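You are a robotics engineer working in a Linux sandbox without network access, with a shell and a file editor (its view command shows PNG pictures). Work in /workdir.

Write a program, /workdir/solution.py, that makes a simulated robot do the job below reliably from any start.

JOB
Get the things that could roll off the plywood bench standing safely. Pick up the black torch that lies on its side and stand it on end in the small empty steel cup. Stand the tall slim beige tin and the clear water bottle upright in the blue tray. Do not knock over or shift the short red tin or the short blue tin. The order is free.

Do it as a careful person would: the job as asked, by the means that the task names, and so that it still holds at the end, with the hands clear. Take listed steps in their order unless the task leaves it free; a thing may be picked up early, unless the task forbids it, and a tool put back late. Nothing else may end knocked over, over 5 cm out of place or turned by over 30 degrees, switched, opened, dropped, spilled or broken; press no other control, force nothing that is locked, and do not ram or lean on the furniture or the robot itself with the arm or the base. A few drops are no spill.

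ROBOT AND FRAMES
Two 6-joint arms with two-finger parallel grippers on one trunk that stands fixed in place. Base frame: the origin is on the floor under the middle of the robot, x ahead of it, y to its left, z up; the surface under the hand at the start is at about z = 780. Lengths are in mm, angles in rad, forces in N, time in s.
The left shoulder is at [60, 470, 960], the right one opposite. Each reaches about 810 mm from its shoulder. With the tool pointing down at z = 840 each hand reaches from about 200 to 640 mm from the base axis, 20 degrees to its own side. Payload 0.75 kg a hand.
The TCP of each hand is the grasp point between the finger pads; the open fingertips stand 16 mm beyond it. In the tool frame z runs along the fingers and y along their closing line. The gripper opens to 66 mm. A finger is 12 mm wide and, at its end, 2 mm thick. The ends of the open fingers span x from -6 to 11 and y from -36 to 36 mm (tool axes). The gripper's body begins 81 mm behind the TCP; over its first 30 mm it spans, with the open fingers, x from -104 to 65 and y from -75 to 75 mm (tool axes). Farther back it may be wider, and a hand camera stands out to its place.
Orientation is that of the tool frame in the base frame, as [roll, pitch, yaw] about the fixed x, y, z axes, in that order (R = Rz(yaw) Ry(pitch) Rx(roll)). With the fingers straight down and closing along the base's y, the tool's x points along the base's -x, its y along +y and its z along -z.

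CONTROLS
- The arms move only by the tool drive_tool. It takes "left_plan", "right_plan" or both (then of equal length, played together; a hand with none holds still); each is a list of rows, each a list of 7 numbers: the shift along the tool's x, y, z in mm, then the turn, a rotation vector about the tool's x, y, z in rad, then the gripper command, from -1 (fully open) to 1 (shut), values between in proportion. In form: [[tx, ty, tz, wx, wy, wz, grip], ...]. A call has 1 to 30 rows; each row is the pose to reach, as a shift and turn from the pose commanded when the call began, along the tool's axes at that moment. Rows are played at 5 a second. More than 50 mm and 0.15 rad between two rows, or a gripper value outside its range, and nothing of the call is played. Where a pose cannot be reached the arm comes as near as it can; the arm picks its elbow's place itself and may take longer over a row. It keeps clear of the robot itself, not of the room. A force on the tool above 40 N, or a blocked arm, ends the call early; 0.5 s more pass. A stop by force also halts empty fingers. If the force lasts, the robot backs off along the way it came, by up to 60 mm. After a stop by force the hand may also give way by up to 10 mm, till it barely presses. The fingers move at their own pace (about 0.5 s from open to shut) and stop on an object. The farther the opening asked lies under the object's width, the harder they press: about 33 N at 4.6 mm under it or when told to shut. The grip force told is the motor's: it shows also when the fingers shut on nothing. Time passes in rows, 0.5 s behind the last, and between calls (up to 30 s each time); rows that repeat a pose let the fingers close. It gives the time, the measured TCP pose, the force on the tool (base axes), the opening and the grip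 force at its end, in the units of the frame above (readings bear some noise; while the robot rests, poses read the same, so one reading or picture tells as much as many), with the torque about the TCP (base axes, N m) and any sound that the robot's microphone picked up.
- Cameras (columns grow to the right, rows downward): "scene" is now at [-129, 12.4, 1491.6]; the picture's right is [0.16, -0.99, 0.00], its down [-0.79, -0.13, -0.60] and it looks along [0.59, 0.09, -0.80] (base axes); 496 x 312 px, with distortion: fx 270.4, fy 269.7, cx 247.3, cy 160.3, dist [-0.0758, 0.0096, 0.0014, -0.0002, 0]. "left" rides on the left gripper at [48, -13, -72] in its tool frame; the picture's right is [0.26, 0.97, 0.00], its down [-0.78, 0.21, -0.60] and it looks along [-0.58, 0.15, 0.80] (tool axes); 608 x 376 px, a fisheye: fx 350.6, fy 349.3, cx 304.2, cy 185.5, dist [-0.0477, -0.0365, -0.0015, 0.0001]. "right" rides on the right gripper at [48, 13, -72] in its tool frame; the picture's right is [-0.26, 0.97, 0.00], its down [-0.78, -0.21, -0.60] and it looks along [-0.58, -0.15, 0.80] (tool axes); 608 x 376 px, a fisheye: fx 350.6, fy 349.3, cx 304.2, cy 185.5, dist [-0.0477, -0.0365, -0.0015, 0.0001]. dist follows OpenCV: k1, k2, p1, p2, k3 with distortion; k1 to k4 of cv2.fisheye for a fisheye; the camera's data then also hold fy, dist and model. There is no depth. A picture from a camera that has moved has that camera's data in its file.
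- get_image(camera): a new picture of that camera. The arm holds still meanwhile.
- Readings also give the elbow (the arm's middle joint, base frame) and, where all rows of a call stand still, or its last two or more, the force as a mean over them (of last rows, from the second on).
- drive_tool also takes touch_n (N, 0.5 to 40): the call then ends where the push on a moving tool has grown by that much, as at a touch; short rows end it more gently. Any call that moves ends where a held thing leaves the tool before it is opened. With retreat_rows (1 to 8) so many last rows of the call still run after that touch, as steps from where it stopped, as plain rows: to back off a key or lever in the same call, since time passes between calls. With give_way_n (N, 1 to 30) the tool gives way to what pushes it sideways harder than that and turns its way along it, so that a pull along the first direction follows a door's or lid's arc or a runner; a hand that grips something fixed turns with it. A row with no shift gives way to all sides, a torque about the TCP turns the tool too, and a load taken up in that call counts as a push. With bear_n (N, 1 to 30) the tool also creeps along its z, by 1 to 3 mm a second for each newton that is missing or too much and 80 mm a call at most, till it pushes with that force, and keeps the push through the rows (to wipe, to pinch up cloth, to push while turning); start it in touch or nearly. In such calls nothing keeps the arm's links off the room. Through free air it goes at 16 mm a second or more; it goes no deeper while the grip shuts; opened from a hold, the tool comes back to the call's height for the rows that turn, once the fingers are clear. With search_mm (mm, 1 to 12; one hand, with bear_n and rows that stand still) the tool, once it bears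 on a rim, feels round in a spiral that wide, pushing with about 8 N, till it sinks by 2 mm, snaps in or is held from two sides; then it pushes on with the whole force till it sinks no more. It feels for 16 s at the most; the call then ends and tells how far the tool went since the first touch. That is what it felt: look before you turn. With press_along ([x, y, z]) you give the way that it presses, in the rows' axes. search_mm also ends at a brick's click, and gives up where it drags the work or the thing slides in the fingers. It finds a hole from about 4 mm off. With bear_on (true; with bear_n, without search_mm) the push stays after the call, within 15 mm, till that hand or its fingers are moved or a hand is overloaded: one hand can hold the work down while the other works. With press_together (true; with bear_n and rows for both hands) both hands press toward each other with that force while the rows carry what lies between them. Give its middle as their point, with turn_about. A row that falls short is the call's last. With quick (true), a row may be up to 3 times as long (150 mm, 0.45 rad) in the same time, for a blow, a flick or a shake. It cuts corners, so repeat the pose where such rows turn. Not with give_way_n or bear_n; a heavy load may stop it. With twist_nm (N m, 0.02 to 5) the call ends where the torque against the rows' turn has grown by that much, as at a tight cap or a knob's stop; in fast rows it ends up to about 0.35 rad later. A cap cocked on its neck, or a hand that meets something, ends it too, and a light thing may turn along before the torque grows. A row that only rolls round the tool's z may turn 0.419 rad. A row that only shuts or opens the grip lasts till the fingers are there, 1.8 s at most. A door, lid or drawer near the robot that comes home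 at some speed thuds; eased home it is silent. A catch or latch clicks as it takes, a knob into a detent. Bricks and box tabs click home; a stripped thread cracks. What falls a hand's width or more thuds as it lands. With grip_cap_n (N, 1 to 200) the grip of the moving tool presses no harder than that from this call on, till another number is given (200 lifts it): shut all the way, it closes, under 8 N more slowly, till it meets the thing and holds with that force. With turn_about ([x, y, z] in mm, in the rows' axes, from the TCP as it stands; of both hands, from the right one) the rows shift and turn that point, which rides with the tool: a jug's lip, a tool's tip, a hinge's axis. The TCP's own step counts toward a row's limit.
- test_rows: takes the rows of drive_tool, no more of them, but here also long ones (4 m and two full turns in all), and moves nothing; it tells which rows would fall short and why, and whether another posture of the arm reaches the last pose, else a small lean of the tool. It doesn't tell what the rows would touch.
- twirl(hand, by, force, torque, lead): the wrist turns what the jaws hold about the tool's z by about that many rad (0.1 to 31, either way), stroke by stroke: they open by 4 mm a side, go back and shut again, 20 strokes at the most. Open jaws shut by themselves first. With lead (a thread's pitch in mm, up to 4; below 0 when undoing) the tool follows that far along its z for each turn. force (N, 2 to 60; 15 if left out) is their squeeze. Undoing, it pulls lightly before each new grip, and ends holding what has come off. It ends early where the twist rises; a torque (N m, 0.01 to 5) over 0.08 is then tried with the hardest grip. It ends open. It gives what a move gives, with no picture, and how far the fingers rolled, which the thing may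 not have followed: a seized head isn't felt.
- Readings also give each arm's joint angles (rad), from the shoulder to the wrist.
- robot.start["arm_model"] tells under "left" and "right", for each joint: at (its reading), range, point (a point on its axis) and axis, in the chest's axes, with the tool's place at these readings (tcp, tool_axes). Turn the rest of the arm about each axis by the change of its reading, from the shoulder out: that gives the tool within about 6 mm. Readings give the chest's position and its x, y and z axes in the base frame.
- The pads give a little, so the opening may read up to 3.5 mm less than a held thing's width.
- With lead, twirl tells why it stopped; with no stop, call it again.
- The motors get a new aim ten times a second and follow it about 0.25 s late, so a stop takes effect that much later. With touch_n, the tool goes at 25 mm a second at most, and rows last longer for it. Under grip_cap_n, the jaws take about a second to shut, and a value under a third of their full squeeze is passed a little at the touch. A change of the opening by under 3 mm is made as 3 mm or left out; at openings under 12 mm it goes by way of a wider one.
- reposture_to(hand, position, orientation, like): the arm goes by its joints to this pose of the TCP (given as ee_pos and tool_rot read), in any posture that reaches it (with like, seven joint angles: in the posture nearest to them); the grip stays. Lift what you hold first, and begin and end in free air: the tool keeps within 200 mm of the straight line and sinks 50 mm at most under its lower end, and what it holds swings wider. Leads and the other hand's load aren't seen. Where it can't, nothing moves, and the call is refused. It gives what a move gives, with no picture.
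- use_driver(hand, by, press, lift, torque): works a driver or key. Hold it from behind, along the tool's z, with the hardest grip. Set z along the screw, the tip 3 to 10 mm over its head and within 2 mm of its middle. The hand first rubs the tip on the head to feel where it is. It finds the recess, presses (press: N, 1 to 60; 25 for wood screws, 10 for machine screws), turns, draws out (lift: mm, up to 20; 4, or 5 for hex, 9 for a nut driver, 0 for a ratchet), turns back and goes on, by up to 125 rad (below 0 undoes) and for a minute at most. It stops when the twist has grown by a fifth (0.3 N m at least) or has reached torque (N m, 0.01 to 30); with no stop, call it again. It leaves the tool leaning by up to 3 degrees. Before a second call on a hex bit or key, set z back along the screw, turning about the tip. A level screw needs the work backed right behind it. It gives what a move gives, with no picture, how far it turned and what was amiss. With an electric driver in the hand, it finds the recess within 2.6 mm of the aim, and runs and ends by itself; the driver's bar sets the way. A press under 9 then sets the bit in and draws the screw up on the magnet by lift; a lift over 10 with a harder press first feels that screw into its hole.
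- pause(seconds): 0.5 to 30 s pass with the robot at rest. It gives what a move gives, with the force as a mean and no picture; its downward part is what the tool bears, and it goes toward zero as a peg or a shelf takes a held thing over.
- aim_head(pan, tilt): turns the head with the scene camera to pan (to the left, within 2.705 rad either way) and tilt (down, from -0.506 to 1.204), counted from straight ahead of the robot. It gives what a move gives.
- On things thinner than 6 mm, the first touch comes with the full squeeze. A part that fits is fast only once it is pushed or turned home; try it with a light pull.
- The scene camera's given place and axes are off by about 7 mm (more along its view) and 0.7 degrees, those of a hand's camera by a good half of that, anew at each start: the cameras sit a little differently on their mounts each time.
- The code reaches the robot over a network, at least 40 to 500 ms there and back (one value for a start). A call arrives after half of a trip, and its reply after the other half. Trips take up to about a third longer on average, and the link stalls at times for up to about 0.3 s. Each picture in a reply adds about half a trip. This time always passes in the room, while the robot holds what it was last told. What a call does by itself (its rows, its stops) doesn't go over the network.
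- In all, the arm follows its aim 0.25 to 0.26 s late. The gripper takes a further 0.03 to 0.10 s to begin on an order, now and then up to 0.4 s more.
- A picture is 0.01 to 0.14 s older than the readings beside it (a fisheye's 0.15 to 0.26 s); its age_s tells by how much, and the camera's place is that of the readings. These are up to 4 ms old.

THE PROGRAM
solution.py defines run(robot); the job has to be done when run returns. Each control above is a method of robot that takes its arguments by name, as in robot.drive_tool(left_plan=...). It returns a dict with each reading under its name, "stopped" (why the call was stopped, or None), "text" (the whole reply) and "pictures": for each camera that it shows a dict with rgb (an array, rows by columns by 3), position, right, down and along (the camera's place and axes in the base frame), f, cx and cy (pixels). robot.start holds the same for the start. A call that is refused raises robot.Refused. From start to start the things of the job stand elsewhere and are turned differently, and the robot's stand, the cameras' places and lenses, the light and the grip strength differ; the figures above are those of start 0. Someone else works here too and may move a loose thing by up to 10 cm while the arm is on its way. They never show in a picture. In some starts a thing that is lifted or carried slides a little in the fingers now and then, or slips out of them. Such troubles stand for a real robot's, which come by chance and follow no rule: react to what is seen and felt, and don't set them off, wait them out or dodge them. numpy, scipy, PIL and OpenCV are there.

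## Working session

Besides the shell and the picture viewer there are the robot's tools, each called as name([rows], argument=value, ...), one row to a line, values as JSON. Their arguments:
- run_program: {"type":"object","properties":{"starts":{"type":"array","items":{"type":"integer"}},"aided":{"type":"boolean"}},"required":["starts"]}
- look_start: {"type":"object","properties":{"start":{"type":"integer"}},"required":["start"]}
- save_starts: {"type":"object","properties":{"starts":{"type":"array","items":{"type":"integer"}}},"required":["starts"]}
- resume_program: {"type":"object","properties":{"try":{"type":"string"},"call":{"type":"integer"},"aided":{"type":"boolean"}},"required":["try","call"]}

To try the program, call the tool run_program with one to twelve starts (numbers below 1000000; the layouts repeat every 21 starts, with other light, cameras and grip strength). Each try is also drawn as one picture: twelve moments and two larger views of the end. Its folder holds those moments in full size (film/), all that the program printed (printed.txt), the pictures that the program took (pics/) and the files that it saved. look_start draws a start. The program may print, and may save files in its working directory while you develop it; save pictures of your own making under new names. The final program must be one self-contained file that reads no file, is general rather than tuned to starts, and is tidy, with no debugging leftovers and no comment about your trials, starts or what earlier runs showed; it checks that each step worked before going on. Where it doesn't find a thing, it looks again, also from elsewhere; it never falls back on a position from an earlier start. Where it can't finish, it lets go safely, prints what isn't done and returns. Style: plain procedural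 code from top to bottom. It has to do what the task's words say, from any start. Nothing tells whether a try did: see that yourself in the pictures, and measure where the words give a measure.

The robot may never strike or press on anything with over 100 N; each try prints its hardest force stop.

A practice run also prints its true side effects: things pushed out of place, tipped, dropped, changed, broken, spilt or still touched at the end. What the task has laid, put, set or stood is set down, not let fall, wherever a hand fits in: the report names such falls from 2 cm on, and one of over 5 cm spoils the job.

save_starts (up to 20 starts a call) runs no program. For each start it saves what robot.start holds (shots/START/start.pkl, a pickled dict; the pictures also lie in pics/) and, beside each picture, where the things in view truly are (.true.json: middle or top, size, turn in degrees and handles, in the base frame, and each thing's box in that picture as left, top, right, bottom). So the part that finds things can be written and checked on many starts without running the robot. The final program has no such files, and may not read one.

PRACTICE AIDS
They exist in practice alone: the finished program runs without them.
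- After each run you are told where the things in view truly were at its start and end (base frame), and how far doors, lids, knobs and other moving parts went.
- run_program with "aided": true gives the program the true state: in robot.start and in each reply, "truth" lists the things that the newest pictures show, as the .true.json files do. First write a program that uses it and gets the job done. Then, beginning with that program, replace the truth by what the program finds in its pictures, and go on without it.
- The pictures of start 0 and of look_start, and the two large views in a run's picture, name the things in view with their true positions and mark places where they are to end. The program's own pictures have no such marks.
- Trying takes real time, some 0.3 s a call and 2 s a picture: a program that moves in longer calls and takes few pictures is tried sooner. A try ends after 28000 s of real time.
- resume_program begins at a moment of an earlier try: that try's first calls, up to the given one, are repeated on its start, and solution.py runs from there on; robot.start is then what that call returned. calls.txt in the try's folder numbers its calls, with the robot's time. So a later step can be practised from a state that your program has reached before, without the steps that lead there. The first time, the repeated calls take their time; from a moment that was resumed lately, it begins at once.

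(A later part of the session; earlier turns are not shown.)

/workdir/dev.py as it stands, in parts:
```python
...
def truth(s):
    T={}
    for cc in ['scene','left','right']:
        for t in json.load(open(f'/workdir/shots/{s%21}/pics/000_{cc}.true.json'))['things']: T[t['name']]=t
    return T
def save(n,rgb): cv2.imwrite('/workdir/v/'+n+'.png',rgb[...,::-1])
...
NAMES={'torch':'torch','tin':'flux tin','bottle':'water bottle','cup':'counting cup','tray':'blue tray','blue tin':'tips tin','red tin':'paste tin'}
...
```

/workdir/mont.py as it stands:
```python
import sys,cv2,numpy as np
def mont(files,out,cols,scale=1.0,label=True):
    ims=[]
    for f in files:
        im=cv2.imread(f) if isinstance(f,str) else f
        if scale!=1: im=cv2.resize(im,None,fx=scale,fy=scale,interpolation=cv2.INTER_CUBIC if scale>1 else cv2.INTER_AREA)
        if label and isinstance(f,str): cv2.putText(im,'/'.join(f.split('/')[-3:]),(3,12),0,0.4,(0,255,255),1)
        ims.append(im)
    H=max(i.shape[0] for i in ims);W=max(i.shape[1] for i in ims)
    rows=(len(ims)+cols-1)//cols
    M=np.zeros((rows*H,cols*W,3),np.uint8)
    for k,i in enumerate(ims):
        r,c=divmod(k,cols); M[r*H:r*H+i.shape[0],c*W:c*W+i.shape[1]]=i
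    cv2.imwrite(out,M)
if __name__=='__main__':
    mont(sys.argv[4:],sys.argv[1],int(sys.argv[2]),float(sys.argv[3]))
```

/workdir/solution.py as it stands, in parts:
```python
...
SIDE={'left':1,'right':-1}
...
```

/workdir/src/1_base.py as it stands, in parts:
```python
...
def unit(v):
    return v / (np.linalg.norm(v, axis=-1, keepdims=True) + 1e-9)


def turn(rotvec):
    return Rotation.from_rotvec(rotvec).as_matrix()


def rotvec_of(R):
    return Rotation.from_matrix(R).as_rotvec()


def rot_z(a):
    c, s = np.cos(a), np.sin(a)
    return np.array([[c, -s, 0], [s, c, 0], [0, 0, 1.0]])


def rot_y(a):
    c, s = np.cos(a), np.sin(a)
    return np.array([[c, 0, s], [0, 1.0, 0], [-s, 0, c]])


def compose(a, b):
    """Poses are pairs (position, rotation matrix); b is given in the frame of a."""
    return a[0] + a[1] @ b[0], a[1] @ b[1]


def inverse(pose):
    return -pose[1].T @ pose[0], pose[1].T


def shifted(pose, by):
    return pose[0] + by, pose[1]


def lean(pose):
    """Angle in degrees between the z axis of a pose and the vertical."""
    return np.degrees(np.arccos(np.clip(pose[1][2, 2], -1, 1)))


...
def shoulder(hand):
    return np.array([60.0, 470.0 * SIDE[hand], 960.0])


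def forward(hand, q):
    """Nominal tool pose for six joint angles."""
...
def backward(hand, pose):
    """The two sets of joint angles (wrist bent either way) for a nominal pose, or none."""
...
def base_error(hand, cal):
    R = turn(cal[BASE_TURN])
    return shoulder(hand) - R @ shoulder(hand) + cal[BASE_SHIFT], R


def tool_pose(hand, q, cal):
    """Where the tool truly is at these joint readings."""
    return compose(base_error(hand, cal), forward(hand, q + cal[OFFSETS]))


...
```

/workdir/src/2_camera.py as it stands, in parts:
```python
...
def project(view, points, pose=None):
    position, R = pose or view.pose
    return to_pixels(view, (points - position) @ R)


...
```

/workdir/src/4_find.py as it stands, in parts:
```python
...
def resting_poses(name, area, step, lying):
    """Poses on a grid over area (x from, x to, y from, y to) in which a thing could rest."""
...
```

View /workdir/start0/pics/000_scene.png

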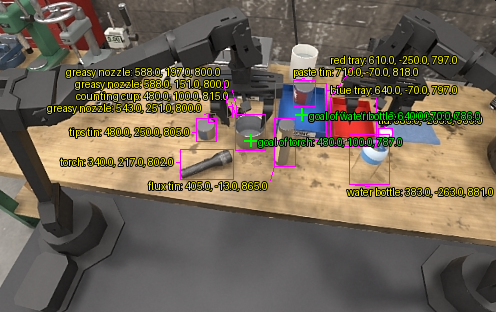

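```bash
cd /workdir; cat show.py; python3 - <<'E'
from dev import *
for s in range(21):
    T=truth(s)
    print(s,' '.join('%s(%d,%d%s)'%(n,*T[m]['centre'][:2],',%d'%T[m]['yaw'] if n in('torch','tray') else '') for n,m in NAMES.items() if m in T))
T=truth(0)
for n,t in T.items(): print(n,t['centre'],t['size'],t.get('yaw'))
E
cat solution.py; ls runs runs/004_start1
```

```text
import json,pickle,sys,numpy as np
for s in map(int,sys.argv[1:]):
    d=pickle.load(open(f'shots/{s}/start.pkl','rb'))
    T={}
    for c in ['scene','left','right']:
        for t in json.load(open(f'shots/{s}/pics/000_{c}.true.json'))['things']:
            k=(t['name'],tuple(t.get('centre',[])))
            if k not in T or 'size' in t: T[k]=t
    print('==',s,d['left_ee_pos'],d['right_ee_pos'],d['chest position'],d['head pan, tilt'],d['pictures']['scene']['position'])
    for k in sorted(T):
        t=T[k]
        if 'nozzle' in k[0] or k[0]=='lid': continue
        if 'size' not in t: print('    ??',t); continue
        print('   ',t['name'],t['centre'],t['size'],t['yaw'],t['tilt'],t.get('handles',''))
0 torch(340,217,-57) tin(405,-13) bottle(383,-263) cup(480,100) tray(640,-70,-90) blue tin(480,250) red tin(710,-70)
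1 torch(274,44,-92) tin(388,7) bottle(313,-228) cup(388,181) tray(640,-70,-90) blue tin(480,250) red tin(710,-70)
2 torch(330,12,-154) tin(475,-58) bottle(334,-312) cup(480,50) tray(640,-120,-90) blue tin(480,200) red tin(710,-120)
3 torch(370,146,-101) tin(451,8) bottle(420,-299) cup(480,100) tray(640,-70,-90) blue tin(480,250) red tin(710,-70)
4 torch(307,184,-29) tin(320,-9) bottle(415,-228) cup(435,-23) tray(628,-74,-89) blue tin(480,250) red tin(698,-72)
5 torch(326,0,150) tin(464,-75) bottle(379,-228) cup(480,100) tray(655,-62,-97) blue tin(480,250) red tin(725,-70)
6 torch(350,139,111) tin(474,-61) bottle(295,-192) cup(480,100) tray(640,-70,-90) blue tin(480,250) red tin(710,-70)
7 torch(262,142,-115) tin(382,-24) bottle(383,-196) cup(480,100) tray(640,-70,-90) blue tin(480,250) red tin(710,-70)
8 torch(334,64,51) tin(358,-70) bottle(450,-125) cup(480,100) tray(640,-70,-90) blue tin(480,250) red tin(710,-70)
9 torch(373,91,92) tin(454,5) bottle(412,-111) cup(480,100) tray(640,-70,-90) blue tin(480,250) red tin(710,-70)
10 torch(317,176,-146) tin(320,-52) bottle(404,-331) cup(423,-13) tray(640,-120,-90) blue tin(480,200) red tin(710,-120)
11 torch(312,2,-159) tin(339,-96) bottle(417,-117) cup(480,100) tray(640,-70,-90) blue tin(480,250) red tin(710,-70)
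12 torch(337,130,54) tin(347,-108) bottle(344,-223) cup(480,100) tray(640,-70,-90) blue tin(480,250) red tin(710,-70)
13 torch(331,27,-161) tin(466,-44) bottle(358,-116) cup(480,100) tray(640,-70,-90) blue tin(480,250) red tin(710,-70)
14 torch(331,67,-144) tin(409,-60) bottle(382,-154) cup(480,50) tray(640,-120,-90) blue tin(480,200) red tin(710,-120)
15 torch(334,154,-81) tin(327,-51) bottle(279,-163) cup(480,100) tray(640,-70,-90) blue tin(480,250) red tin(710,-70)
16 torch(264,146,84) tin(315,1) bottle(435,-261) cup(389,113) tray(640,-70,-90) blue tin(480,250) red tin(710,-70)
17 torch(259,116,99) tin(476,-137) bottle(326,-108) cup(480,100) tray(640,-70,-90) blue tin(480,250) red tin(710,-70)
18 torch(298,181,-129) tin(427,-133) bottle(342,-81) cup(456,-21) tray(640,-70,-90) blue tin(480,250) red tin(710,-70)
19 torch(277,0,145) tin(339,-126) bottle(426,-160) cup(446,70) tray(640,-120,-90) blue tin(480,200) red tin(710,-120)
20 torch(334,125,139) tin(479,-16) bottle(441,-201) cup(480,100) tray(640,-70,-90) blue tin(480,250) red tin(710,-70)
torch [340.0, 217.0, 802.0] [167.0, 44.0, 44.0] -57.0
counting cup [480.0, 100.0, 815.0] [100.0, 98.0, 70.0] -180.0
flux tin [405.0, -13.0, 865.0] [42.0, 42.0, 170.0] 133.0
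blue tray [640.0, -70.0, 797.0] [170.0, 240.0, 35.0] -90.0
water bottle [383.0, -263.0, 881.0] [64.0, 64.0, 203.0] 79.0
paste tin [710.0, -70.0, 818.0] [68.0, 68.0, 70.0] -180.0
lid [383.0, -263.0, 980.0] [32.0, 32.0, 12.0] 79.0
tips tin [480.0, 250.0, 805.0] [58.0, 58.0, 50.0] -180.0
greasy nozzle [588.0, 197.0, 800.0] [26.0, 30.0, 40.0] 119.0
red tray [610.0, -250.0, 797.0] [140.0, 200.0, 35.0] -90.0
import numpy as np
from scipy.spatial.transform import Rotation as Rot
SIDE={'left':1,'right':-1}
def rz(a): c,s=np.cos(a),np.sin(a); return np.array([[c,-s,0],[s,c,0],[0,0,1.]])
def ry(a): c,s=np.cos(a),np.sin(a); return np.array([[c,0,s],[0,1,0],[-s,0,c]])
L1=np.hypot(300,60);A1=np.arctan2(60,300);L2=300.;L3=200.
def fk(h,q):
    s=SIDE[h]; S=np.array([60,470*s,960.])
    R=rz(-s*q[0])@ry(q[1]); E=S+R@np.array([60,0,300.]); R=R@ry(q[2]); W=E+R[:,2]*L2
    R=R@rz(-s*q[3])@ry(q[4])@rz(-s*q[5])
    return W+R[:,2]*L3,R
def ik(h,p,R,flip=False):
    s=SIDE[h]; S=np.array([60,470*s,960.]); w=p-R[:,2]*L3-S
    az=np.arctan2(w[1],w[0]); r=np.hypot(w[0],w[1]); D=np.hypot(r,w[2])
    c=(D*D-L1*L1-L2*L2)/(2*L1*L2)
    if abs(c)>1: return None
    e=np.arccos(c); a=np.arctan2(r,w[2])-np.arctan2(L2*np.sin(e),L1+L2*np.cos(e))
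    q1=a-A1; q2=e+A1
    M=(rz(az)@ry(q1+q2)).T@R
    b=np.arccos(np.clip(M[2,2],-1,1)); g=-1 if flip else 1
    return np.array([-s*az,q1,q2,-s*np.arctan2(g*M[1,2],g*M[0,2]),g*b,-s*np.arctan2(g*M[2,1],-g*M[2,0])])
def orient(az,pitch,roll=0):
    return rz(az)@ry(np.pi-pitch)@rz(roll)
def q7(q): return [float(x) for x in [q[0],q[1],0,q[2],q[3],q[4],q[5]]]
def q6(q): return np.array(q)[[0,1,3,4,5,6]]
import pickle,time
def run(robot):
    log=[]
    def do(name,**k):
        try: r=getattr(robot,name)(**k)
        except robot.Refused as e:
            print('refused',name,k,e); return None
        log.append((name,k,r)); return r
    def go(h,p,R):
        qs=[ik(h,np.array(p,float),R,f) for f in (0,1)]
        q=min(qs,key=lambda q:abs(q[3]))
        do('reposture_to',hand=h,position=list(p),orientation=Rot.from_matrix(R).as_euler('xyz').tolist(),like=q7(q))
    do('aim_head',pan=0.0,tilt=0.92)
    go('right',[380,-250,1180],orient(1.57,1.0,0))
    for roll in (0,1.57,-1.57):
        go('left',[360,130,1090],orient(0,0,roll))
        do('pause',seconds=.5); do('get_image',camera='right'); do('get_image',camera='scene')
    pickle.dump(log,open('log.pkl','wb'))
runs:
003_start0
004_start1
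004_start11
004_start18
004_start19
004_start4
004_start8
005_start0

runs/004_start1:
ba.pkl
calls.txt
film
film.png
fit.pkl
found.pkl
log.pkl
pics
printed.txt
reg.pkl
solution.py
views.pkl
```

```bash
cd /workdir; ls runs/004_start8/pics | head -30; cat runs/004_start8/solution.py | sed -n 25,80p; python3 mont.py v/a.png 3 1 $(ls runs/004_start8/pics/*.png | sed -n 4,12p)
```

```text
000_left.json
000_left.png
000_right.json
000_right.png
000_scene.json
000_scene.png
005_scene.json
005_scene.png
006_left.json
006_left.png
007_right.json
007_right.png
010_right.json
010_right.png
014_right.json
014_right.png
018_right.json
018_right.png
022_right.json
022_right.png
025_right.json
025_right.png
030_right.json
030_right.png
034_left.json
034_left.png
037_left.json
037_left.png
041_left.json
041_left.png
def q6(q): return np.array(q)[[0,1,3,4,5,6]]
import pickle,time
def run(robot):
    log=[]
    T={}
    def do(name,**k):
        try: r=getattr(robot,name)(**k)
        except robot.Refused as e:
            print('refused',name,k,e); return None
        log.append((name,k,r))
        for t in r.get('truth',[]) if isinstance(r.get('truth'),list) else []:
            if t['name'] in T and 'size' in t and np.linalg.norm(np.array(t['centre'])-T[t['name']])>3 and t['name'] in('torch','flux tin','water bottle','counting cup','blue tray','tips tin'): print('MOVED',len(log),t)
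            T[t['name']]=np.array(t['centre'])
        return r
    def goq(h,q):
        p,R=fk(h,q)
        return do('reposture_to',hand=h,position=p.tolist(),orientation=Rot.from_matrix(R).as_euler('xyz').tolist(),like=q7(q))
    def go(h,p,pitch,daz=0,roll=0,back=0,pic=True):
        s=SIDE[h]; p=np.array(p,float); az=np.arctan2(p[1]-470*s,p[0]-60)+daz*s; R=orient(az,pitch,roll); p=p-back*R[:,2]
        qs=[ik(h,p,R,f) for f in (0,1)]
        if qs[0] is None: print('no ik',h,p,pitch); return
        goq(h,min(qs,key=lambda q:abs(q[3])))
        if pic: do('pause',seconds=0.5); do('get_image',camera=h)
    do('aim_head',pan=0.0,tilt=0.92)
    for h in SIDE: go(h,[320,360*SIDE[h],1130],0.25,-0.7,0,pic=False)
    do('get_image',camera='scene')
    for h in SIDE: do('get_image',camera=h)
    print(T)
    at=lambda n,z:[T[n][0],T[n][1],z]
    h='right'
    go(h,[400,-250,1130],0.8,0.25,np.pi)
    go(h,at('water bottle',1010),0.8,0.25,np.pi,80)
    go(h,at('water bottle',1040),1.2,0.25,np.pi,20)
    go(h,at('flux tin',1010),0.9,0.25,np.pi,80)
    go(h,[580,T['blue tray'][1],1060],0.9,0.25,np.pi,0)
    go(h,[400,-250,1130],0.8,0.25,np.pi,pic=False)
    go(h,[320,-360,1130],0.25,-0.7,0)
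    h='left'
    go(h,at('torch',1050),0.1,0,0,30)
    go(h,at('torch',1020),0.3,0,1.5,30)
    go(h,[400,250,1130],0.8,0.25,np.pi)
    go(h,at('counting cup',1050),1.0,0.25,np.pi,0)
    go(h,at('flux tin',1020),1.0,0.25,np.pi,80)
    go(h,[400,250,1130],0.8,0.25,np.pi,pic=False)
    go(h,[320,360,1130],0.25,-0.7,0)
    do('get_image',camera='scene')
    pickle.dump(log,open('log.pkl','wb'))
```

View /workdir/v/a.png

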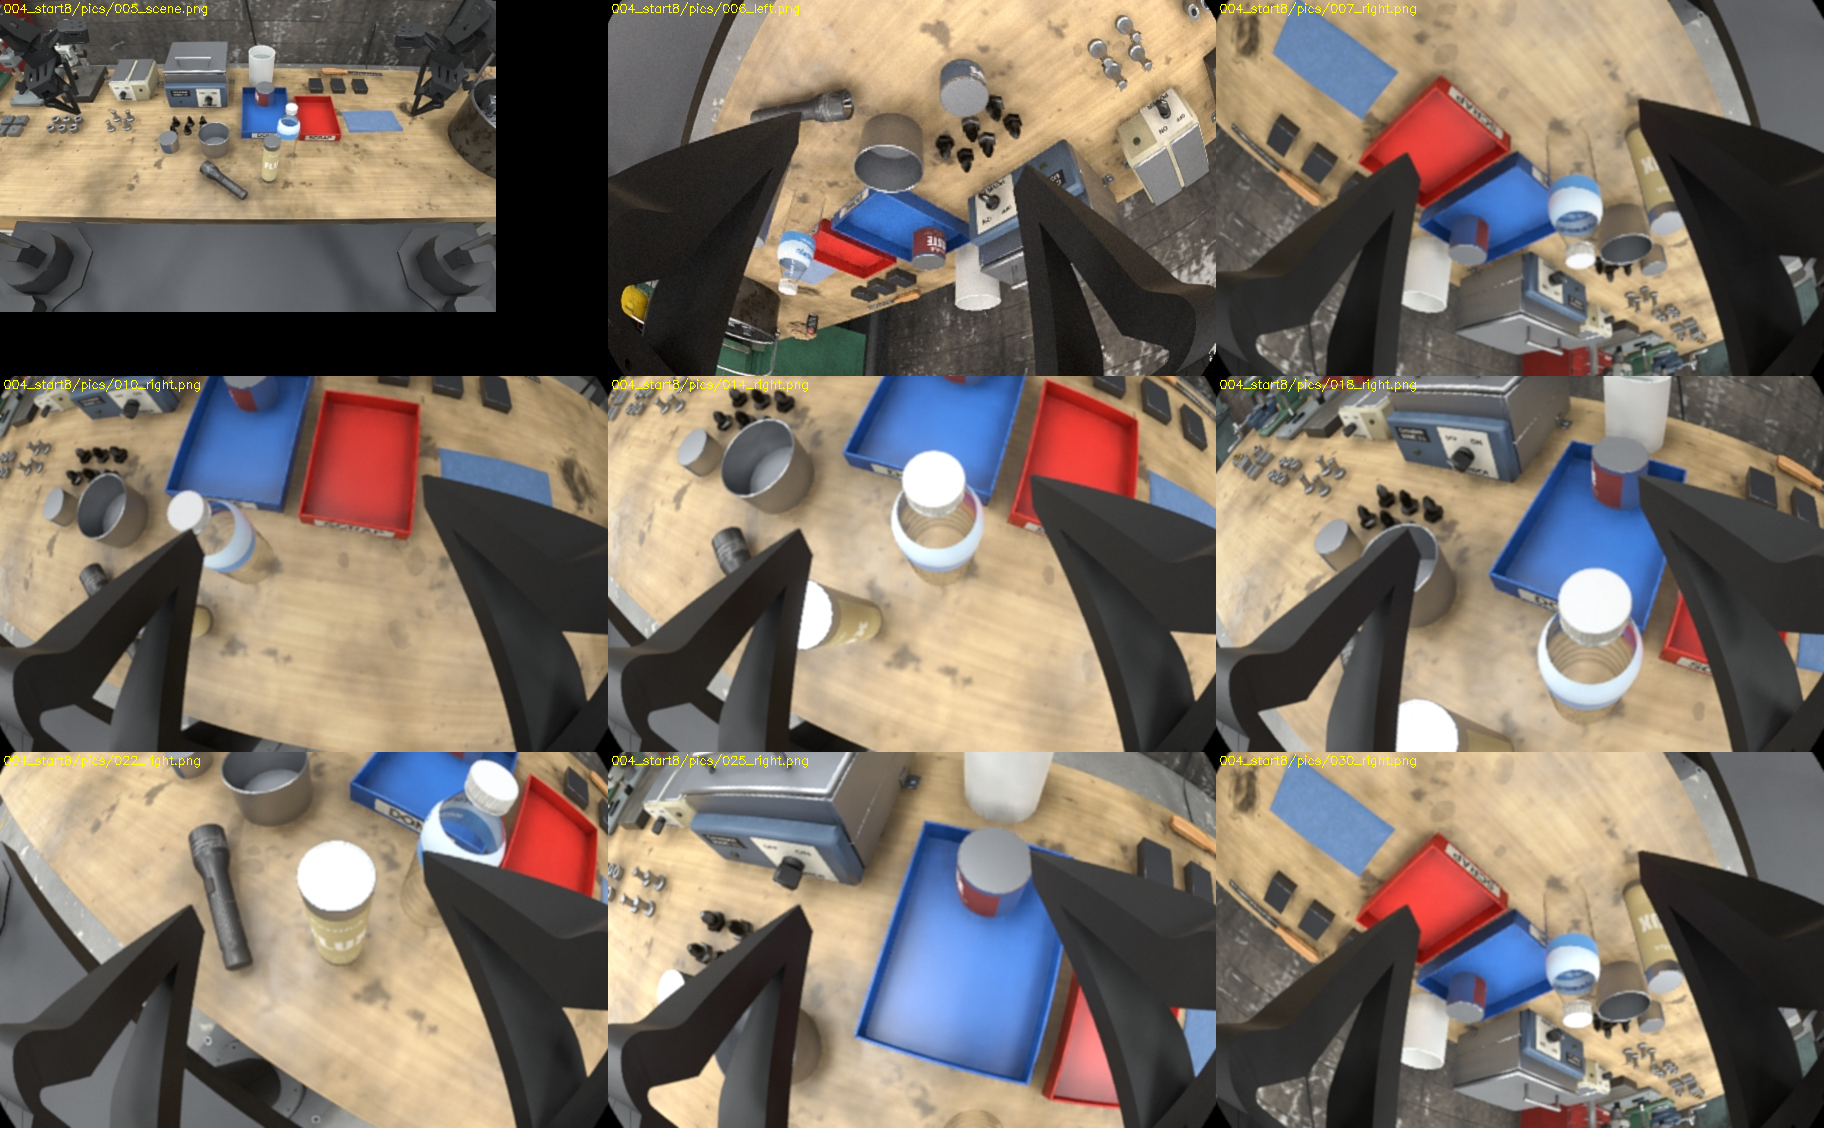

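```bash
cd /workdir; python3 - <<'E'
from dev import *
log=pickle.load(open('runs/003_start0/log.pkl','rb'))
seen=set()
for n,k,r in log:
    if n not in seen and n in('drive_tool','reposture_to'):
        seen.add(n); print(n,str(k)[:200]); print(r['text'][:1500]); print([x for x in r.keys()])
T=truth(0)
for n in('water bottle','lid','flux tin','torch','counting cup'): print(T[n])
E
head -20 runs/004_start8/calls.txt | cut -c1-150
```

```text
drive_tool {'left_plan': [[0, 0, -20, 0, 0, 0, -1]]}
clock: 1.9
left_ee_pos: [275.2, 91.7, 1102.2]
left_tool_rot: [3.136, -0.002, 3.14]
left_force: [-9.5, 19.1, -11.7]
left_ft_torque: [-0.41, -0.11, -0.01]
left_gripper_width: 66.1
left_grip_force: 0.0
left_joint angles: [1.054, 0.3, 0.0, 1.025, 0.0, 1.822, 1.052]
left_elbow: [131.9, 343.0, 1228.8]
right_ee_pos: [309.2, -172.2, 1088.3]
right_tool_rot: [-3.133, -0.005, -3.138]
right_force: [-0.2, 1.4, 0.7]
right_ft_torque: [0.02, -0.09, -0.05]
right_gripper_width: 66.1
right_grip_force: 0.1
right_joint angles: [0.874, 0.112, 0.0, 1.337, 0.0, 1.703, 0.869]
right_elbow: [119.2, -399.1, 1251.1]
left joints allow a turn about the tool's z of: [4.014, -1.92]
chest position: [-0.1, -0.1, 960.0]
chest axes: [[1.0, 0.0, 0.0], [0.0, 1.0, 0.0], [0.0, 0.0, 1.0]]
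head pan, tilt: [0.0, 0.92]
['stopped', 'text', 'clock', 'left_ee_pos', 'left_tool_rot', 'left_force', 'left_ft_torque', 'left_gripper_width', 'left_grip_force', 'left_joint angles', 'left_elbow', 'right_ee_pos', 'right_tool_rot', 'right_force', 'right_ft_torque', 'right_gripper_width', 'right_grip_force', 'right_joint angles', 'right_elbow', "left joints allow a turn about the tool's z of", 'chest position', 'chest axes', 'head pan, tilt', 'truth', 'pictures']
reposture_to {'hand': 'left', 'position': [409.6207104453399, 434.9209206631846, 1201.6617348065747], 'orientation': [3.141592653589793, 0.541592653589793, 3.0415926535897935], 'like': [0.1, -0.3, 0.0, 1.5, 0.0, 1
clock: 3.7
left_ee_pos: [414.1, 433.4, 1192.7]
left_tool_rot: [-3.14, 0.508, 3.04]
left_force: [12.6, -2.2, 12.0]
left_ft_torque: [0.14, 0.4, 0.0]
left_gripper_width: 66.1
left_grip_force: 0.1
left_joint angles: [0.103, -0.271, 0.0, 1.492, 0.0, 1.412, 0.002]
left_elbow: [37.0, 472.0, 1265.2]
right_ee_pos: [309.3, -172.3, 1088.3]
right_tool_rot: [-3.133, -0.007, -3.138]
right_force: [0.3, 0.4, 0.2]
right_ft_torque: [-0.03, -0.12, -0.04]
right_gripper_width: 66.1
right_grip_force: 0.1
right_joint angles: [0.874, 0.112, 0.0, 1.337, 0.0, 1.703, 0.869]
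right_elbow: [120.0, -399.1, 1251.1]
chest position: [-0.1, -0.1, 960.0]
chest axes: [[1.0, 0.0001, 0.0], [-0.0001, 1.0, 0.0], [0.0, 0.0, 1.0]]
head pan, tilt: [0.0, 0.92]
['stopped', 'text', 'clock', 'left_ee_pos', 'left_tool_rot', 'left_force', 'left_ft_torque', 'left_gripper_width', 'left_grip_force', 'left_joint angles', 'left_elbow', 'right_ee_pos', 'right_tool_rot', 'right_force', 'right_ft_torque', 'right_gripper_width', 'right_grip_force', 'right_joint angles', 'right_elbow', 'chest position', 'chest axes', 'head pan, tilt', 'truth', 'pictures']
{'name': 'water bottle', 'centre': [383.0, -263.0, 881.0], 'size': [64.0, 64.0, 203.0], 'yaw': 79.0, 'tilt': 0, 'foot_top_z': [780.0, 983.0], 'box': [182, 71, 270, 199]}
{'name': 'lid', 'centre': [383.0, -263.0, 980.0], 'size': [32.0, 32.0, 12.0], 'yaw': 79.0, 'tilt': 0, 'foot_top_z': [974.0, 986.0], 'box': [191, 178, 225, 224]}
{'name': 'flux tin', 'centre': [405.0, -13.0, 865.0], 'size': [42.0, 42.0, 170.0], 'yaw': 133.0, 'tilt': 0, 'foot_top_z': [780.0, 950.0], 'box': [431, 48, 540, 117]}
{'name': 'torch', 'centre': [340.0, 217.0, 802.0], 'size': [167.0, 44.0, 44.0], 'yaw': -57.0, 'tilt': 0, 'foot_top_z': [780.0, 824.0], 'handles': [[327.0, 236.0, 798.0]], 'box': [506, -59, 628, 92]}
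{'name': 'counting cup', 'centre': [480.0, 100.0, 815.0], 'size': [100.0, 98.0, 70.0], 'yaw': -180.0, 'tilt': 0, 'foot_top_z': [780.0, 850.0], 'box': [504, 72, 573, 127]}
1 1.3 s aim_head
2 3.4 s reposture_to
3 5.5 s reposture_to
4 5.7 s get_image
5 5.9 s get_image
6 6.1 s get_image
7 8.3 s reposture_to
8 9.5 s pause
9 9.6 s get_image
10 10.8 s reposture_to
11 11.9 s pause
12 12.1 s get_image
13 16.2 s reposture_to
14 17.4 s pause
15 17.5 s get_image
16 21.5 s reposture_to
17 22.7 s pause
18 22.9 s get_image
19 24.9 s reposture_to
20 26.0 s pause
```

```bash
cd /workdir; python3 - <<'E'
from dev import *
V=pickle.load(open('runs/004_start8/views.pkl','rb'))
v=V[0][2]; im=cv2.resize(v.rgb,None,fx=3,fy=3,interpolation=cv2.INTER_CUBIC)
for z,col in((780,(0,255,0)),(833,(255,0,0))):
    for x in (150,200,250):
        P=np.array([[x,y,z] for y in range(-600,601,50)],float)
        for u,w in project(v,P): cv2.circle(im,(int(u*3+1),int(w*3+1)),2,col,-1)
save('a',im)
E
```

```text
(no output)
```

View /workdir/v/a.png

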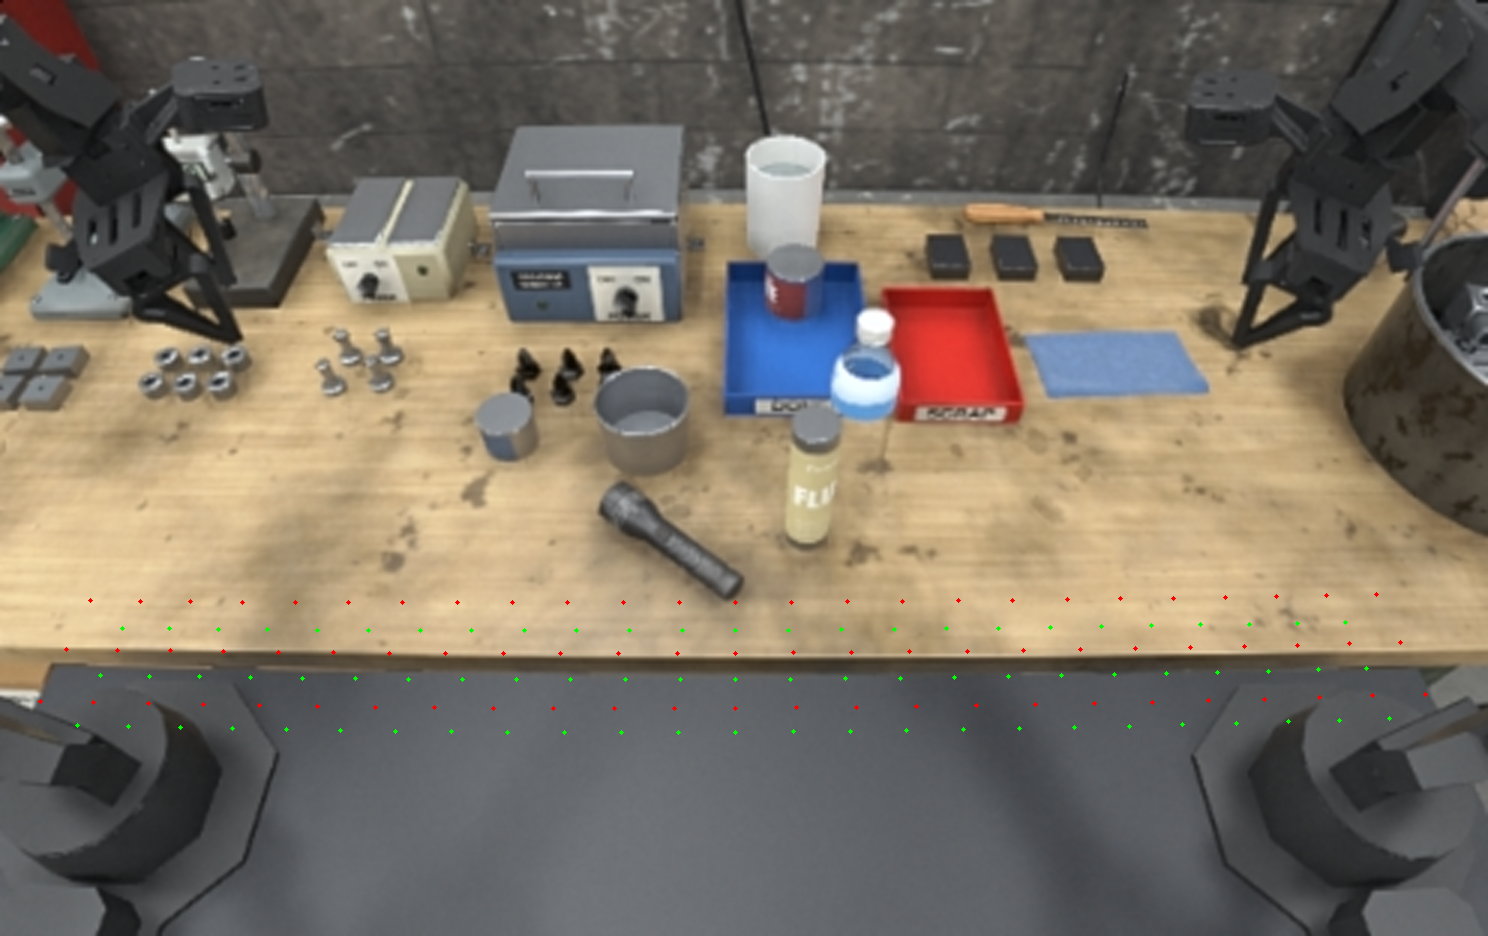

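```bash
cd /workdir; df -h . | tail -1
cat > src/5_plan.py <<'E'

# ---------------------------------------------------------------- clearance

# Balls (x, y, z, radius in the tool frame) that cover a finger, counted from its pad, and the hand.
FINGER_BALLS = np.array([[1, 2, 14, 6], [0, 5, 2, 9], [-1, 7, -14, 13], [-11, 9, -32, 11],
                         [7, 9, -32, 11], [-19, 13, -55, 15], [13, 13, -55, 15], [-3, 14, -68, 20]], float)
HAND_BALLS = np.array([[x, y, -90, 18] for x in (-12, 12) for y in (-62, -31, 0, 31, 62)] + [
    [50, 13, -85, 16], [50, -13, -85, 16], [28, 0, -100, 18], [-15, 0, -120, 32], [-55, 0, -125, 16],
    [-80, 0, -122, 26], [-104, 0, -116, 26], [0, 0, -160, 46], [0, 0, -200, 46]], float)
FINGERS = 2 * len(FINGER_BALLS)
# Cylinders (radius, height) that enclose the solid things.
BULK = {"torch": [(22, 52), (15, 167)], "tin": [(21, 170)], "bottle": [(32, 150), (26, 172), (17, 206)],
        "blue tin": [(29, 50)], "red tin": [(34, 70)]}


def hand_balls(width):
    finger = FINGER_BALLS + [0, width / 2, 0, 0]
    return np.vstack([finger, finger * [1, -1, 1, 1], HAND_BALLS])


def arm_balls(arm, q, width):
    """Centres and radii of the balls that cover hand and arm."""
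    (p, R), balls = tool_pose(arm.hand, q, arm.cal), hand_balls(width)
    elbow = shoulder(arm.hand) + rot_z(-SIDE[arm.hand] * q[0]) @ rot_y(q[1]) @ UPPER_ARM
    links = np.vstack([np.linspace(p - R[:, 2] * HAND, elbow, 7)[1:], np.linspace(elbow, shoulder(arm.hand), 7)[1:]])
    return np.vstack([p + balls[:, :3] @ R.T, links]), np.r_[balls[:, 3], [46] * len(links)]


def skin(name):
    """Points all over a thing, in its own frame."""
    around = np.linspace(0, 2 * np.pi, 10, False)
    return np.array([[r * np.cos(a), r * np.sin(a), h] for r, height in BULK[name]
                     for h in np.linspace(0, height, height // 25 + 1) for a in around])


def outside_tray(pose, points):
    return (abs((points - pose[0]) @ pose[1])[..., :2] - TRAY[:2]).max(-1)


def distance_to(name, pose, points):
    local = (points - pose[0]) @ pose[1]
    radius = np.hypot(local[..., 0], local[..., 1])
    if name == "tray":
        parts = [(abs(outside_tray(pose, points) + 1.5) - 1.5, TRAY[2])]
    elif name == "cup":
        parts = [(abs(radius - 48) - 2, SHAPES[name]["height"])]
    else:
        parts = [(radius - r, height) for r, height in BULK[name]]
    gaps = []
    for side, height in parts:
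        end = abs(local[..., 2] - height / 2) - height / 2
        gaps.append(np.where((side > 0) & (end > 0), np.hypot(side, end), np.maximum(side, end)))
    return np.min(gaps, 0)


def distance_to_gear(things, points):
    """Distance to the robot's deck and to the other gear at the back and the ends of the bench."""
    x, y, z = np.moveaxis(points - UP * BENCH, -1, 0)
    back = np.minimum(np.maximum(510 - x, z - 40), np.maximum(650 - x, z - 220))
    ends = np.max([250 - x, 580 - abs(y), z - 270], 0)
    return np.min([np.maximum(x - 190, z - 55), ends, np.maximum(back, 15 - outside_tray(things["tray"], points))], 0)


def clearance(things, arm, path, name=None, grasp=None):
    """The least room that the arm has along a joint path.

    With name, the fingers may come near that thing. With grasp too, the hand carries it so.
    """
    width = OPENING if grasp is None else GRIPS[name].width
    balls = [arm_balls(arm, q, width) for q in path]
    centres, radii = np.array([c for c, _ in balls]), balls[0][1]
    if grasp is not None:
        points = (skin(name) - grasp[0]) @ grasp[1]
        load = [p + points @ R.T for p, R in (tool_pose(arm.hand, q, arm.cal) for q in path)]
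        centres, radii = np.hstack([centres, load]), np.r_[radii, np.zeros(len(points))]
    solid = np.s_[:, FINGERS if name else 0:]
    gaps = [(np.minimum(centres[..., 2] - BENCH, distance_to_gear(things, centres)) - radii)[solid].min()]
    for other, pose in things.items():
        gap = distance_to(other, pose, centres) - radii
        if other != name:
            gaps.append(gap.min())
        elif grasp is None:
            gaps.append(gap[solid].min() + 15)
    return min(gaps)


# ---------------------------------------------------------------- planning

JOINT_RANGE = np.array([[-3.054, -1.815, 0.4, -3.054, -1.833, -3.054], [3.054, 1.222, 3.107, 3.054, 2.199, 3.054]])
HOME = {"tin": "tray", "bottle": "tray", "torch": "cup"}
# Where the fingers take a thing: height along it, its width there, and how far beyond the TCP.
GRIPS = {"tin": SimpleNamespace(height=138, width=42, beyond=0),
         "bottle": SimpleNamespace(height=196, width=32, beyond=0),
         "torch": SimpleNamespace(height=110, width=28, beyond=4)}
STANDOFF = 95.0
LIFTS = (65, 100, 160, 235)
ROOMY = 30.0
TIGHT = 6.0


def solve(arm, pose, bent):
    """Joint readings that truly give a pose with the wrist bent this way (1 or -1), or None."""
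    branches = backward(arm.hand, compose(inverse(base_error(arm.hand, arm.cal)), pose))
    if not branches:
        return None
    q = branches[0 if bent > 0 else 1] - arm.cal[OFFSETS]
    within = (q > JOINT_RANGE[0] + 0.06).all() and (q < JOINT_RANGE[1] - 0.06).all()
    return q if within and q[4] * np.sign(bent) > 0.15 else None


def spaced(hand, path, step):
    """A joint path resampled so that the tool moves by step mm or step / 200 rad at most."""
    poses = [forward(hand, q) for q in path]
    lengths = [max(np.linalg.norm(b[0] - a[0]), 200 * np.linalg.norm(rotvec_of(a[1].T @ b[1])), 1e-6)
               for a, b in zip(poses, poses[1:])]
    covered = np.r_[0, np.cumsum(lengths)]
    at = np.linspace(0, covered[-1], int(covered[-1] / step) + 2)
    return np.array([np.interp(at, covered, joint) for joint in np.transpose(path)]).T


def by_joints(arm, q, goal):
    return spaced(arm.hand, np.linspace(q, goal, 12), 15)


def straight(arm, q, pose, bow=0.0):
    """Joint path from q to a pose along a line, bowed sideways by bow; None if the arm cannot."""
    p, R = tool_pose(arm.hand, q, arm.cal)
    shift, rotvec = pose[0] - p, rotvec_of(pose[1] @ R.T)
    aside, path = bow * unit(np.cross(UP, shift)), [q]
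    for t in np.linspace(0, 1, int(max(np.linalg.norm(shift), 200 * np.linalg.norm(rotvec)) / 15) + 2)[1:]:
        path.append(solve(arm, (p + t * shift + np.sin(np.pi * t) * aside, turn(t * rotvec) @ R), q[4]))
        if path[-1] is None or abs(path[-1] - path[-2]).max() > 0.4:
            return None
    return np.array(path)


def backed_off(pose, by):
    return shifted(pose, -by * pose[1][:, 2])


def spun(pose, angle):
    return pose[0], pose[1] @ rot_z(angle)


def grasp_of(name, pitch, camera_up):
    """The tool in a thing's frame, pitched so far from pointing along the thing to its foot."""
    R = rot_y(np.pi - pitch) @ rot_z(np.pi * camera_up)
    return UP * GRIPS[name].height - R[:, 2] * GRIPS[name].beyond, R


def crowding(room):
    return 40 * (ROOMY / np.clip(room, 1, ROOMY) - 1)


def stations(things, arm, name, grasp, rests):
    """The ways in which an arm can hold a thing at rest, with room to come, go and lift.

    rests are (pose, cost). The thing is round, so every turn about its own axis is tried.
    """
    found = []
    for pose, cost in rests:
        down = np.arctan2(-pose[1][2, 1], -pose[1][2, 0])
        for angle, bent in itertools.product(down + np.radians(np.arange(0, 360, 12)), (1, -1)):
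            rest = spun(pose, angle)
            tool = compose(rest, grasp)
            if tool[1][2, 2] > 0.1 or (lean(pose) > 20 and abs(tool[1][2, 1]) > 0.1):
                continue
            q = solve(arm, tool, bent)
            if q is None:
                continue
            path = [solve(arm, p, bent) for p in (backed_off(tool, STANDOFF / 2), backed_off(tool, STANDOFF),
                                                  shifted(tool, UP * LIFTS[1]))] + [q]
            if any(other is None or abs(other - q).max() > 1.2 for other in path):
                continue
            room = clearance({**things, name: rest}, arm, path, name)
            strain = max(0, 0.4 - abs(np.array(path)[:, 4]).min()) + max(0, 0.3 - (JOINT_RANGE[1] - np.abs(path)).min())
            strain += max(0, 0.9 - q[2]) / 2
            if room > TIGHT:
                found.append(SimpleNamespace(rest=rest, tool=tool, q=q, cost=cost + crowding(room) + 200 * strain))
    return sorted(found, key=lambda s: s.cost)


def places(things, name):
    """(pose, cost) of the spots where a thing could be stood in its cup or tray."""
    home = HOME[name]
    spots = [(0, 0)] if home == "cup" else itertools.product((-80, -50, -20, 20, 50, 80), (-45, -35, 35, 45))
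    rests = []
    for x, y in spots:
        pose = things[home][0] + things[home][1] @ [x, y, FLOOR[home]], np.eye(3)
        room = min(distance_to(other, things[other], pose[0] + skin(name)).min() for other in things if other != name)
        if room > 12 or home == "cup":
            rests.append((pose, crowding(room + 10)))
    return sorted(rests, key=lambda rest: rest[1])[:10]


def carry_route(things, arm, name, grasp, q, goal):
    """(cost, [up, across, down]) of the best way to carry a thing from joints q to the tool pose goal."""
    start, best = tool_pose(arm.hand, q, arm.cal), (np.inf, None)
    height = max(0, (compose(start, inverse(grasp))[0] + skin(name) @ (start[1] @ grasp[1].T).T)[:, 2].min() - BENCH)
    options = [(0.4 * (lift + drop) + extra, lift, drop, bow) for lift in LIFTS for drop in LIFTS
               for bow, extra in ((0, 0), (70, 10), (-70, 10), (None, 30))]
    for cost, lift, drop, bow in sorted(options, key=lambda option: option[0]):
        if cost >= best[0]:
            break
        up, above = straight(arm, q, shifted(start, UP * max(0, lift - height))), shifted(goal, UP * drop)
        end = solve(arm, above, q[4])
        if up is None or end is None:
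            continue
        across = by_joints(arm, up[-1], end) if bow is None else straight(arm, up[-1], above, bow)
        down = straight(arm, end, goal)
        if across is None or down is None:
            continue
        room = clearance(things, arm, across, name, grasp)
        if room > TIGHT and cost + crowding(room + 5) < best[0]:
            if min(clearance(things, arm, leg, name, grasp) for leg in (up[len(up) // 2:], down[:len(down) // 2 + 1])) > 0:
                best = cost + crowding(room + 5), [up, across, down]
    return best


def plan_transfer(things, arms, name):
    """The best arm, grasp and pair of stations for moving a thing to its place, or None."""
    pairs, rests = [], places(things, name)
    for arm, degrees, camera_up in itertools.product(arms.values(), (45, 55, 65, 78), (True, False)):
        grasp = grasp_of(name, np.radians(degrees), camera_up)
        picks = stations(things, arm, name, grasp, [(things[name], 0)])
        puts = stations(things, arm, name, grasp, rests) if picks else []
        manner = abs(degrees - 58) + 60 * (not camera_up)
        both = [SimpleNamespace(name=name, arm=arm, grasp=grasp, pick=a, put=b,
                                cost=manner + a.cost + b.cost + 6 * abs(a.q - b.q).sum())
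                for a in picks for b in puts if a.q[4] * b.q[4] > 0]
        pairs += sorted(both, key=lambda plan: plan.cost)[:5]
    pairs = sorted(pairs, key=lambda plan: plan.cost)[:12]
    for plan in pairs:
        plan.cost += carry_route(things, plan.arm, name, plan.grasp, plan.pick.q, plan.put.tool)[0]
    return min((plan for plan in pairs if plan.cost < np.inf), key=lambda plan: plan.cost, default=None)
E
cat > t3.py <<'E'
from dev import *
def things_of(s):
    T=truth(s); th={}
    for n,m in NAMES.items():
        c=np.array(T[m]['centre'],float); yaw=np.radians(T[m]['yaw'])
        if n=='torch':
            P,R=resting_poses('torch',(0,1,0,1),7,True); th[n]=compose((np.r_[c[:2],0],rot_z(yaw+np.pi)),(P[0],R[0]))
        elif n=='tray': th[n]=(np.r_[c[:2],BENCH],rot_z(yaw+np.pi/2))
        else: th[n]=(np.r_[c[:2],BENCH+3*(n=='red tin')],np.eye(3))
    return th
arms={h:SimpleNamespace(hand=h,cal=np.zeros(18)) for h in SIDE}
def desc(th,p):
    R=p.grasp[1]; r=carry_route(th,p.arm,p.name,p.grasp,p.pick.q,p.put.tool)
    return '%s %s b%d%s c%.0f(%.0f+%.0f+%.0f) up%d dn%d at%s'%(p.name,p.arm.hand[0],np.degrees(np.arccos(-R[2,2])).round(),'^' if R[2,0]>0 else 'v',p.cost,p.pick.cost,p.put.cost,r[0],len(r[1][0]),len(r[1][2]),(p.put.rest[0]-th[HOME[p.name]][0])[:2].round())
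def sequence(th):
    out=[]
    for group in (['tin','bottle'],['torch']):
        while group:
            ps=[p for p in (plan_transfer(th,arms,n) for n in group) if p]
            if not ps: out.append('NONE '+str(group)); break
            p=min(ps,key=lambda p:p.cost); out.append(desc(th,p)); th[p.name]=p.put.rest; group.remove(p.name)
    return out
if __name__=='__main__':
    for s in map(int,sys.argv[1:]):
        t=time.time(); print(s,' | '.join(sequence(things_of(s))),'%.0fs'%(time.time()-t),flush=True)
E
export OMP_NUM_THREADS=1; (python3 t3.py 0 1 2 4 8 > /tmp/a.txt 2>&1 & python3 t3.py 11 13 17 18 19 > /tmp/b.txt 2>&1; wait); cat /tmp/a.txt /tmp/b.txt
```

```text
/dev/vda        252G  2.7G   79G   4% /
0 tin r b55^ c62(0+0+52) up6 dn6 at[-50. -35.] | bottle r b55^ c119(0+13+80) up6 dn6 at[-50.  35.] | torch l b45^ c159(22+0+96) up6 dn8 at[0. 0.] 7s
1 tin r b55^ c62(0+0+52) up6 dn6 at[-50. -35.] | bottle r b55^ c116(0+13+76) up6 dn6 at[-50.  35.] | torch l b65^ c149(27+0+90) up6 dn12 at[0. 0.] 7s
2 tin r b55^ c59(0+0+52) up6 dn6 at[-50. -35.] | bottle r b55^ c115(0+13+76) up6 dn6 at[-50.  35.] | torch l b78v c255(55+0+101) up6 dn12 at[0. 0.] 6s
4 bottle r b55^ c74(0+5+52) up6 dn6 at[-49. -36.] | tin l b55^ c101(0+6+80) up8 dn8 at[-81.  44.] | torch l b78v c204(8+0+90) up6 dn12 at[0. 0.] 8s
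8 bottle r b55^ c73(0+5+52) up6 dn6 at[-50. -35.] | tin l b55^ c74(0+6+52) up6 dn6 at[-80.  45.] | torch l b65^ c126(5+0+90) up6 dn12 at[0. 0.] 9s
11 bottle r b55^ c72(1+5+52) up6 dn6 at[-50. -35.] | tin l b55^ c73(0+6+52) up6 dn6 at[-80.  45.] | torch l b65^ c159(44+0+90) up6 dn12 at[0. 0.] 9s
13 tin r b55^ c67(0+3+52) up6 dn6 at[-50.  35.] | bottle r b65^ c95(0+10+66) up6 dn6 at[-50. -35.] | torch l b78v c218(28+0+90) up6 dn12 at[0. 0.] 6s
17 tin r b55^ c67(0+6+52) up6 dn6 at[-80. -45.] | bottle l b65^ c98(0+11+67) up6 dn6 at[-50.  35.] | torch r b65^ c131(15+1+90) up6 dn12 at[0. 0.] 6s
18 tin r b55^ c69(0+6+52) up6 dn6 at[-80. -45.] | bottle r b55^ c117(0+11+85) up8 dn8 at[-50.  35.] | torch l b55^ c118(0+0+90) up6 dn12 at[0. 0.] 8s
19 bottle r b55^ c72(0+5+52) up6 dn6 at[-50. -35.] | tin r b55^ c133(0+64+52) up6 dn6 at[-80.  45.] | torch r b55^ c129(5+0+99) up8 dn8 at[0. 0.] 9s
```

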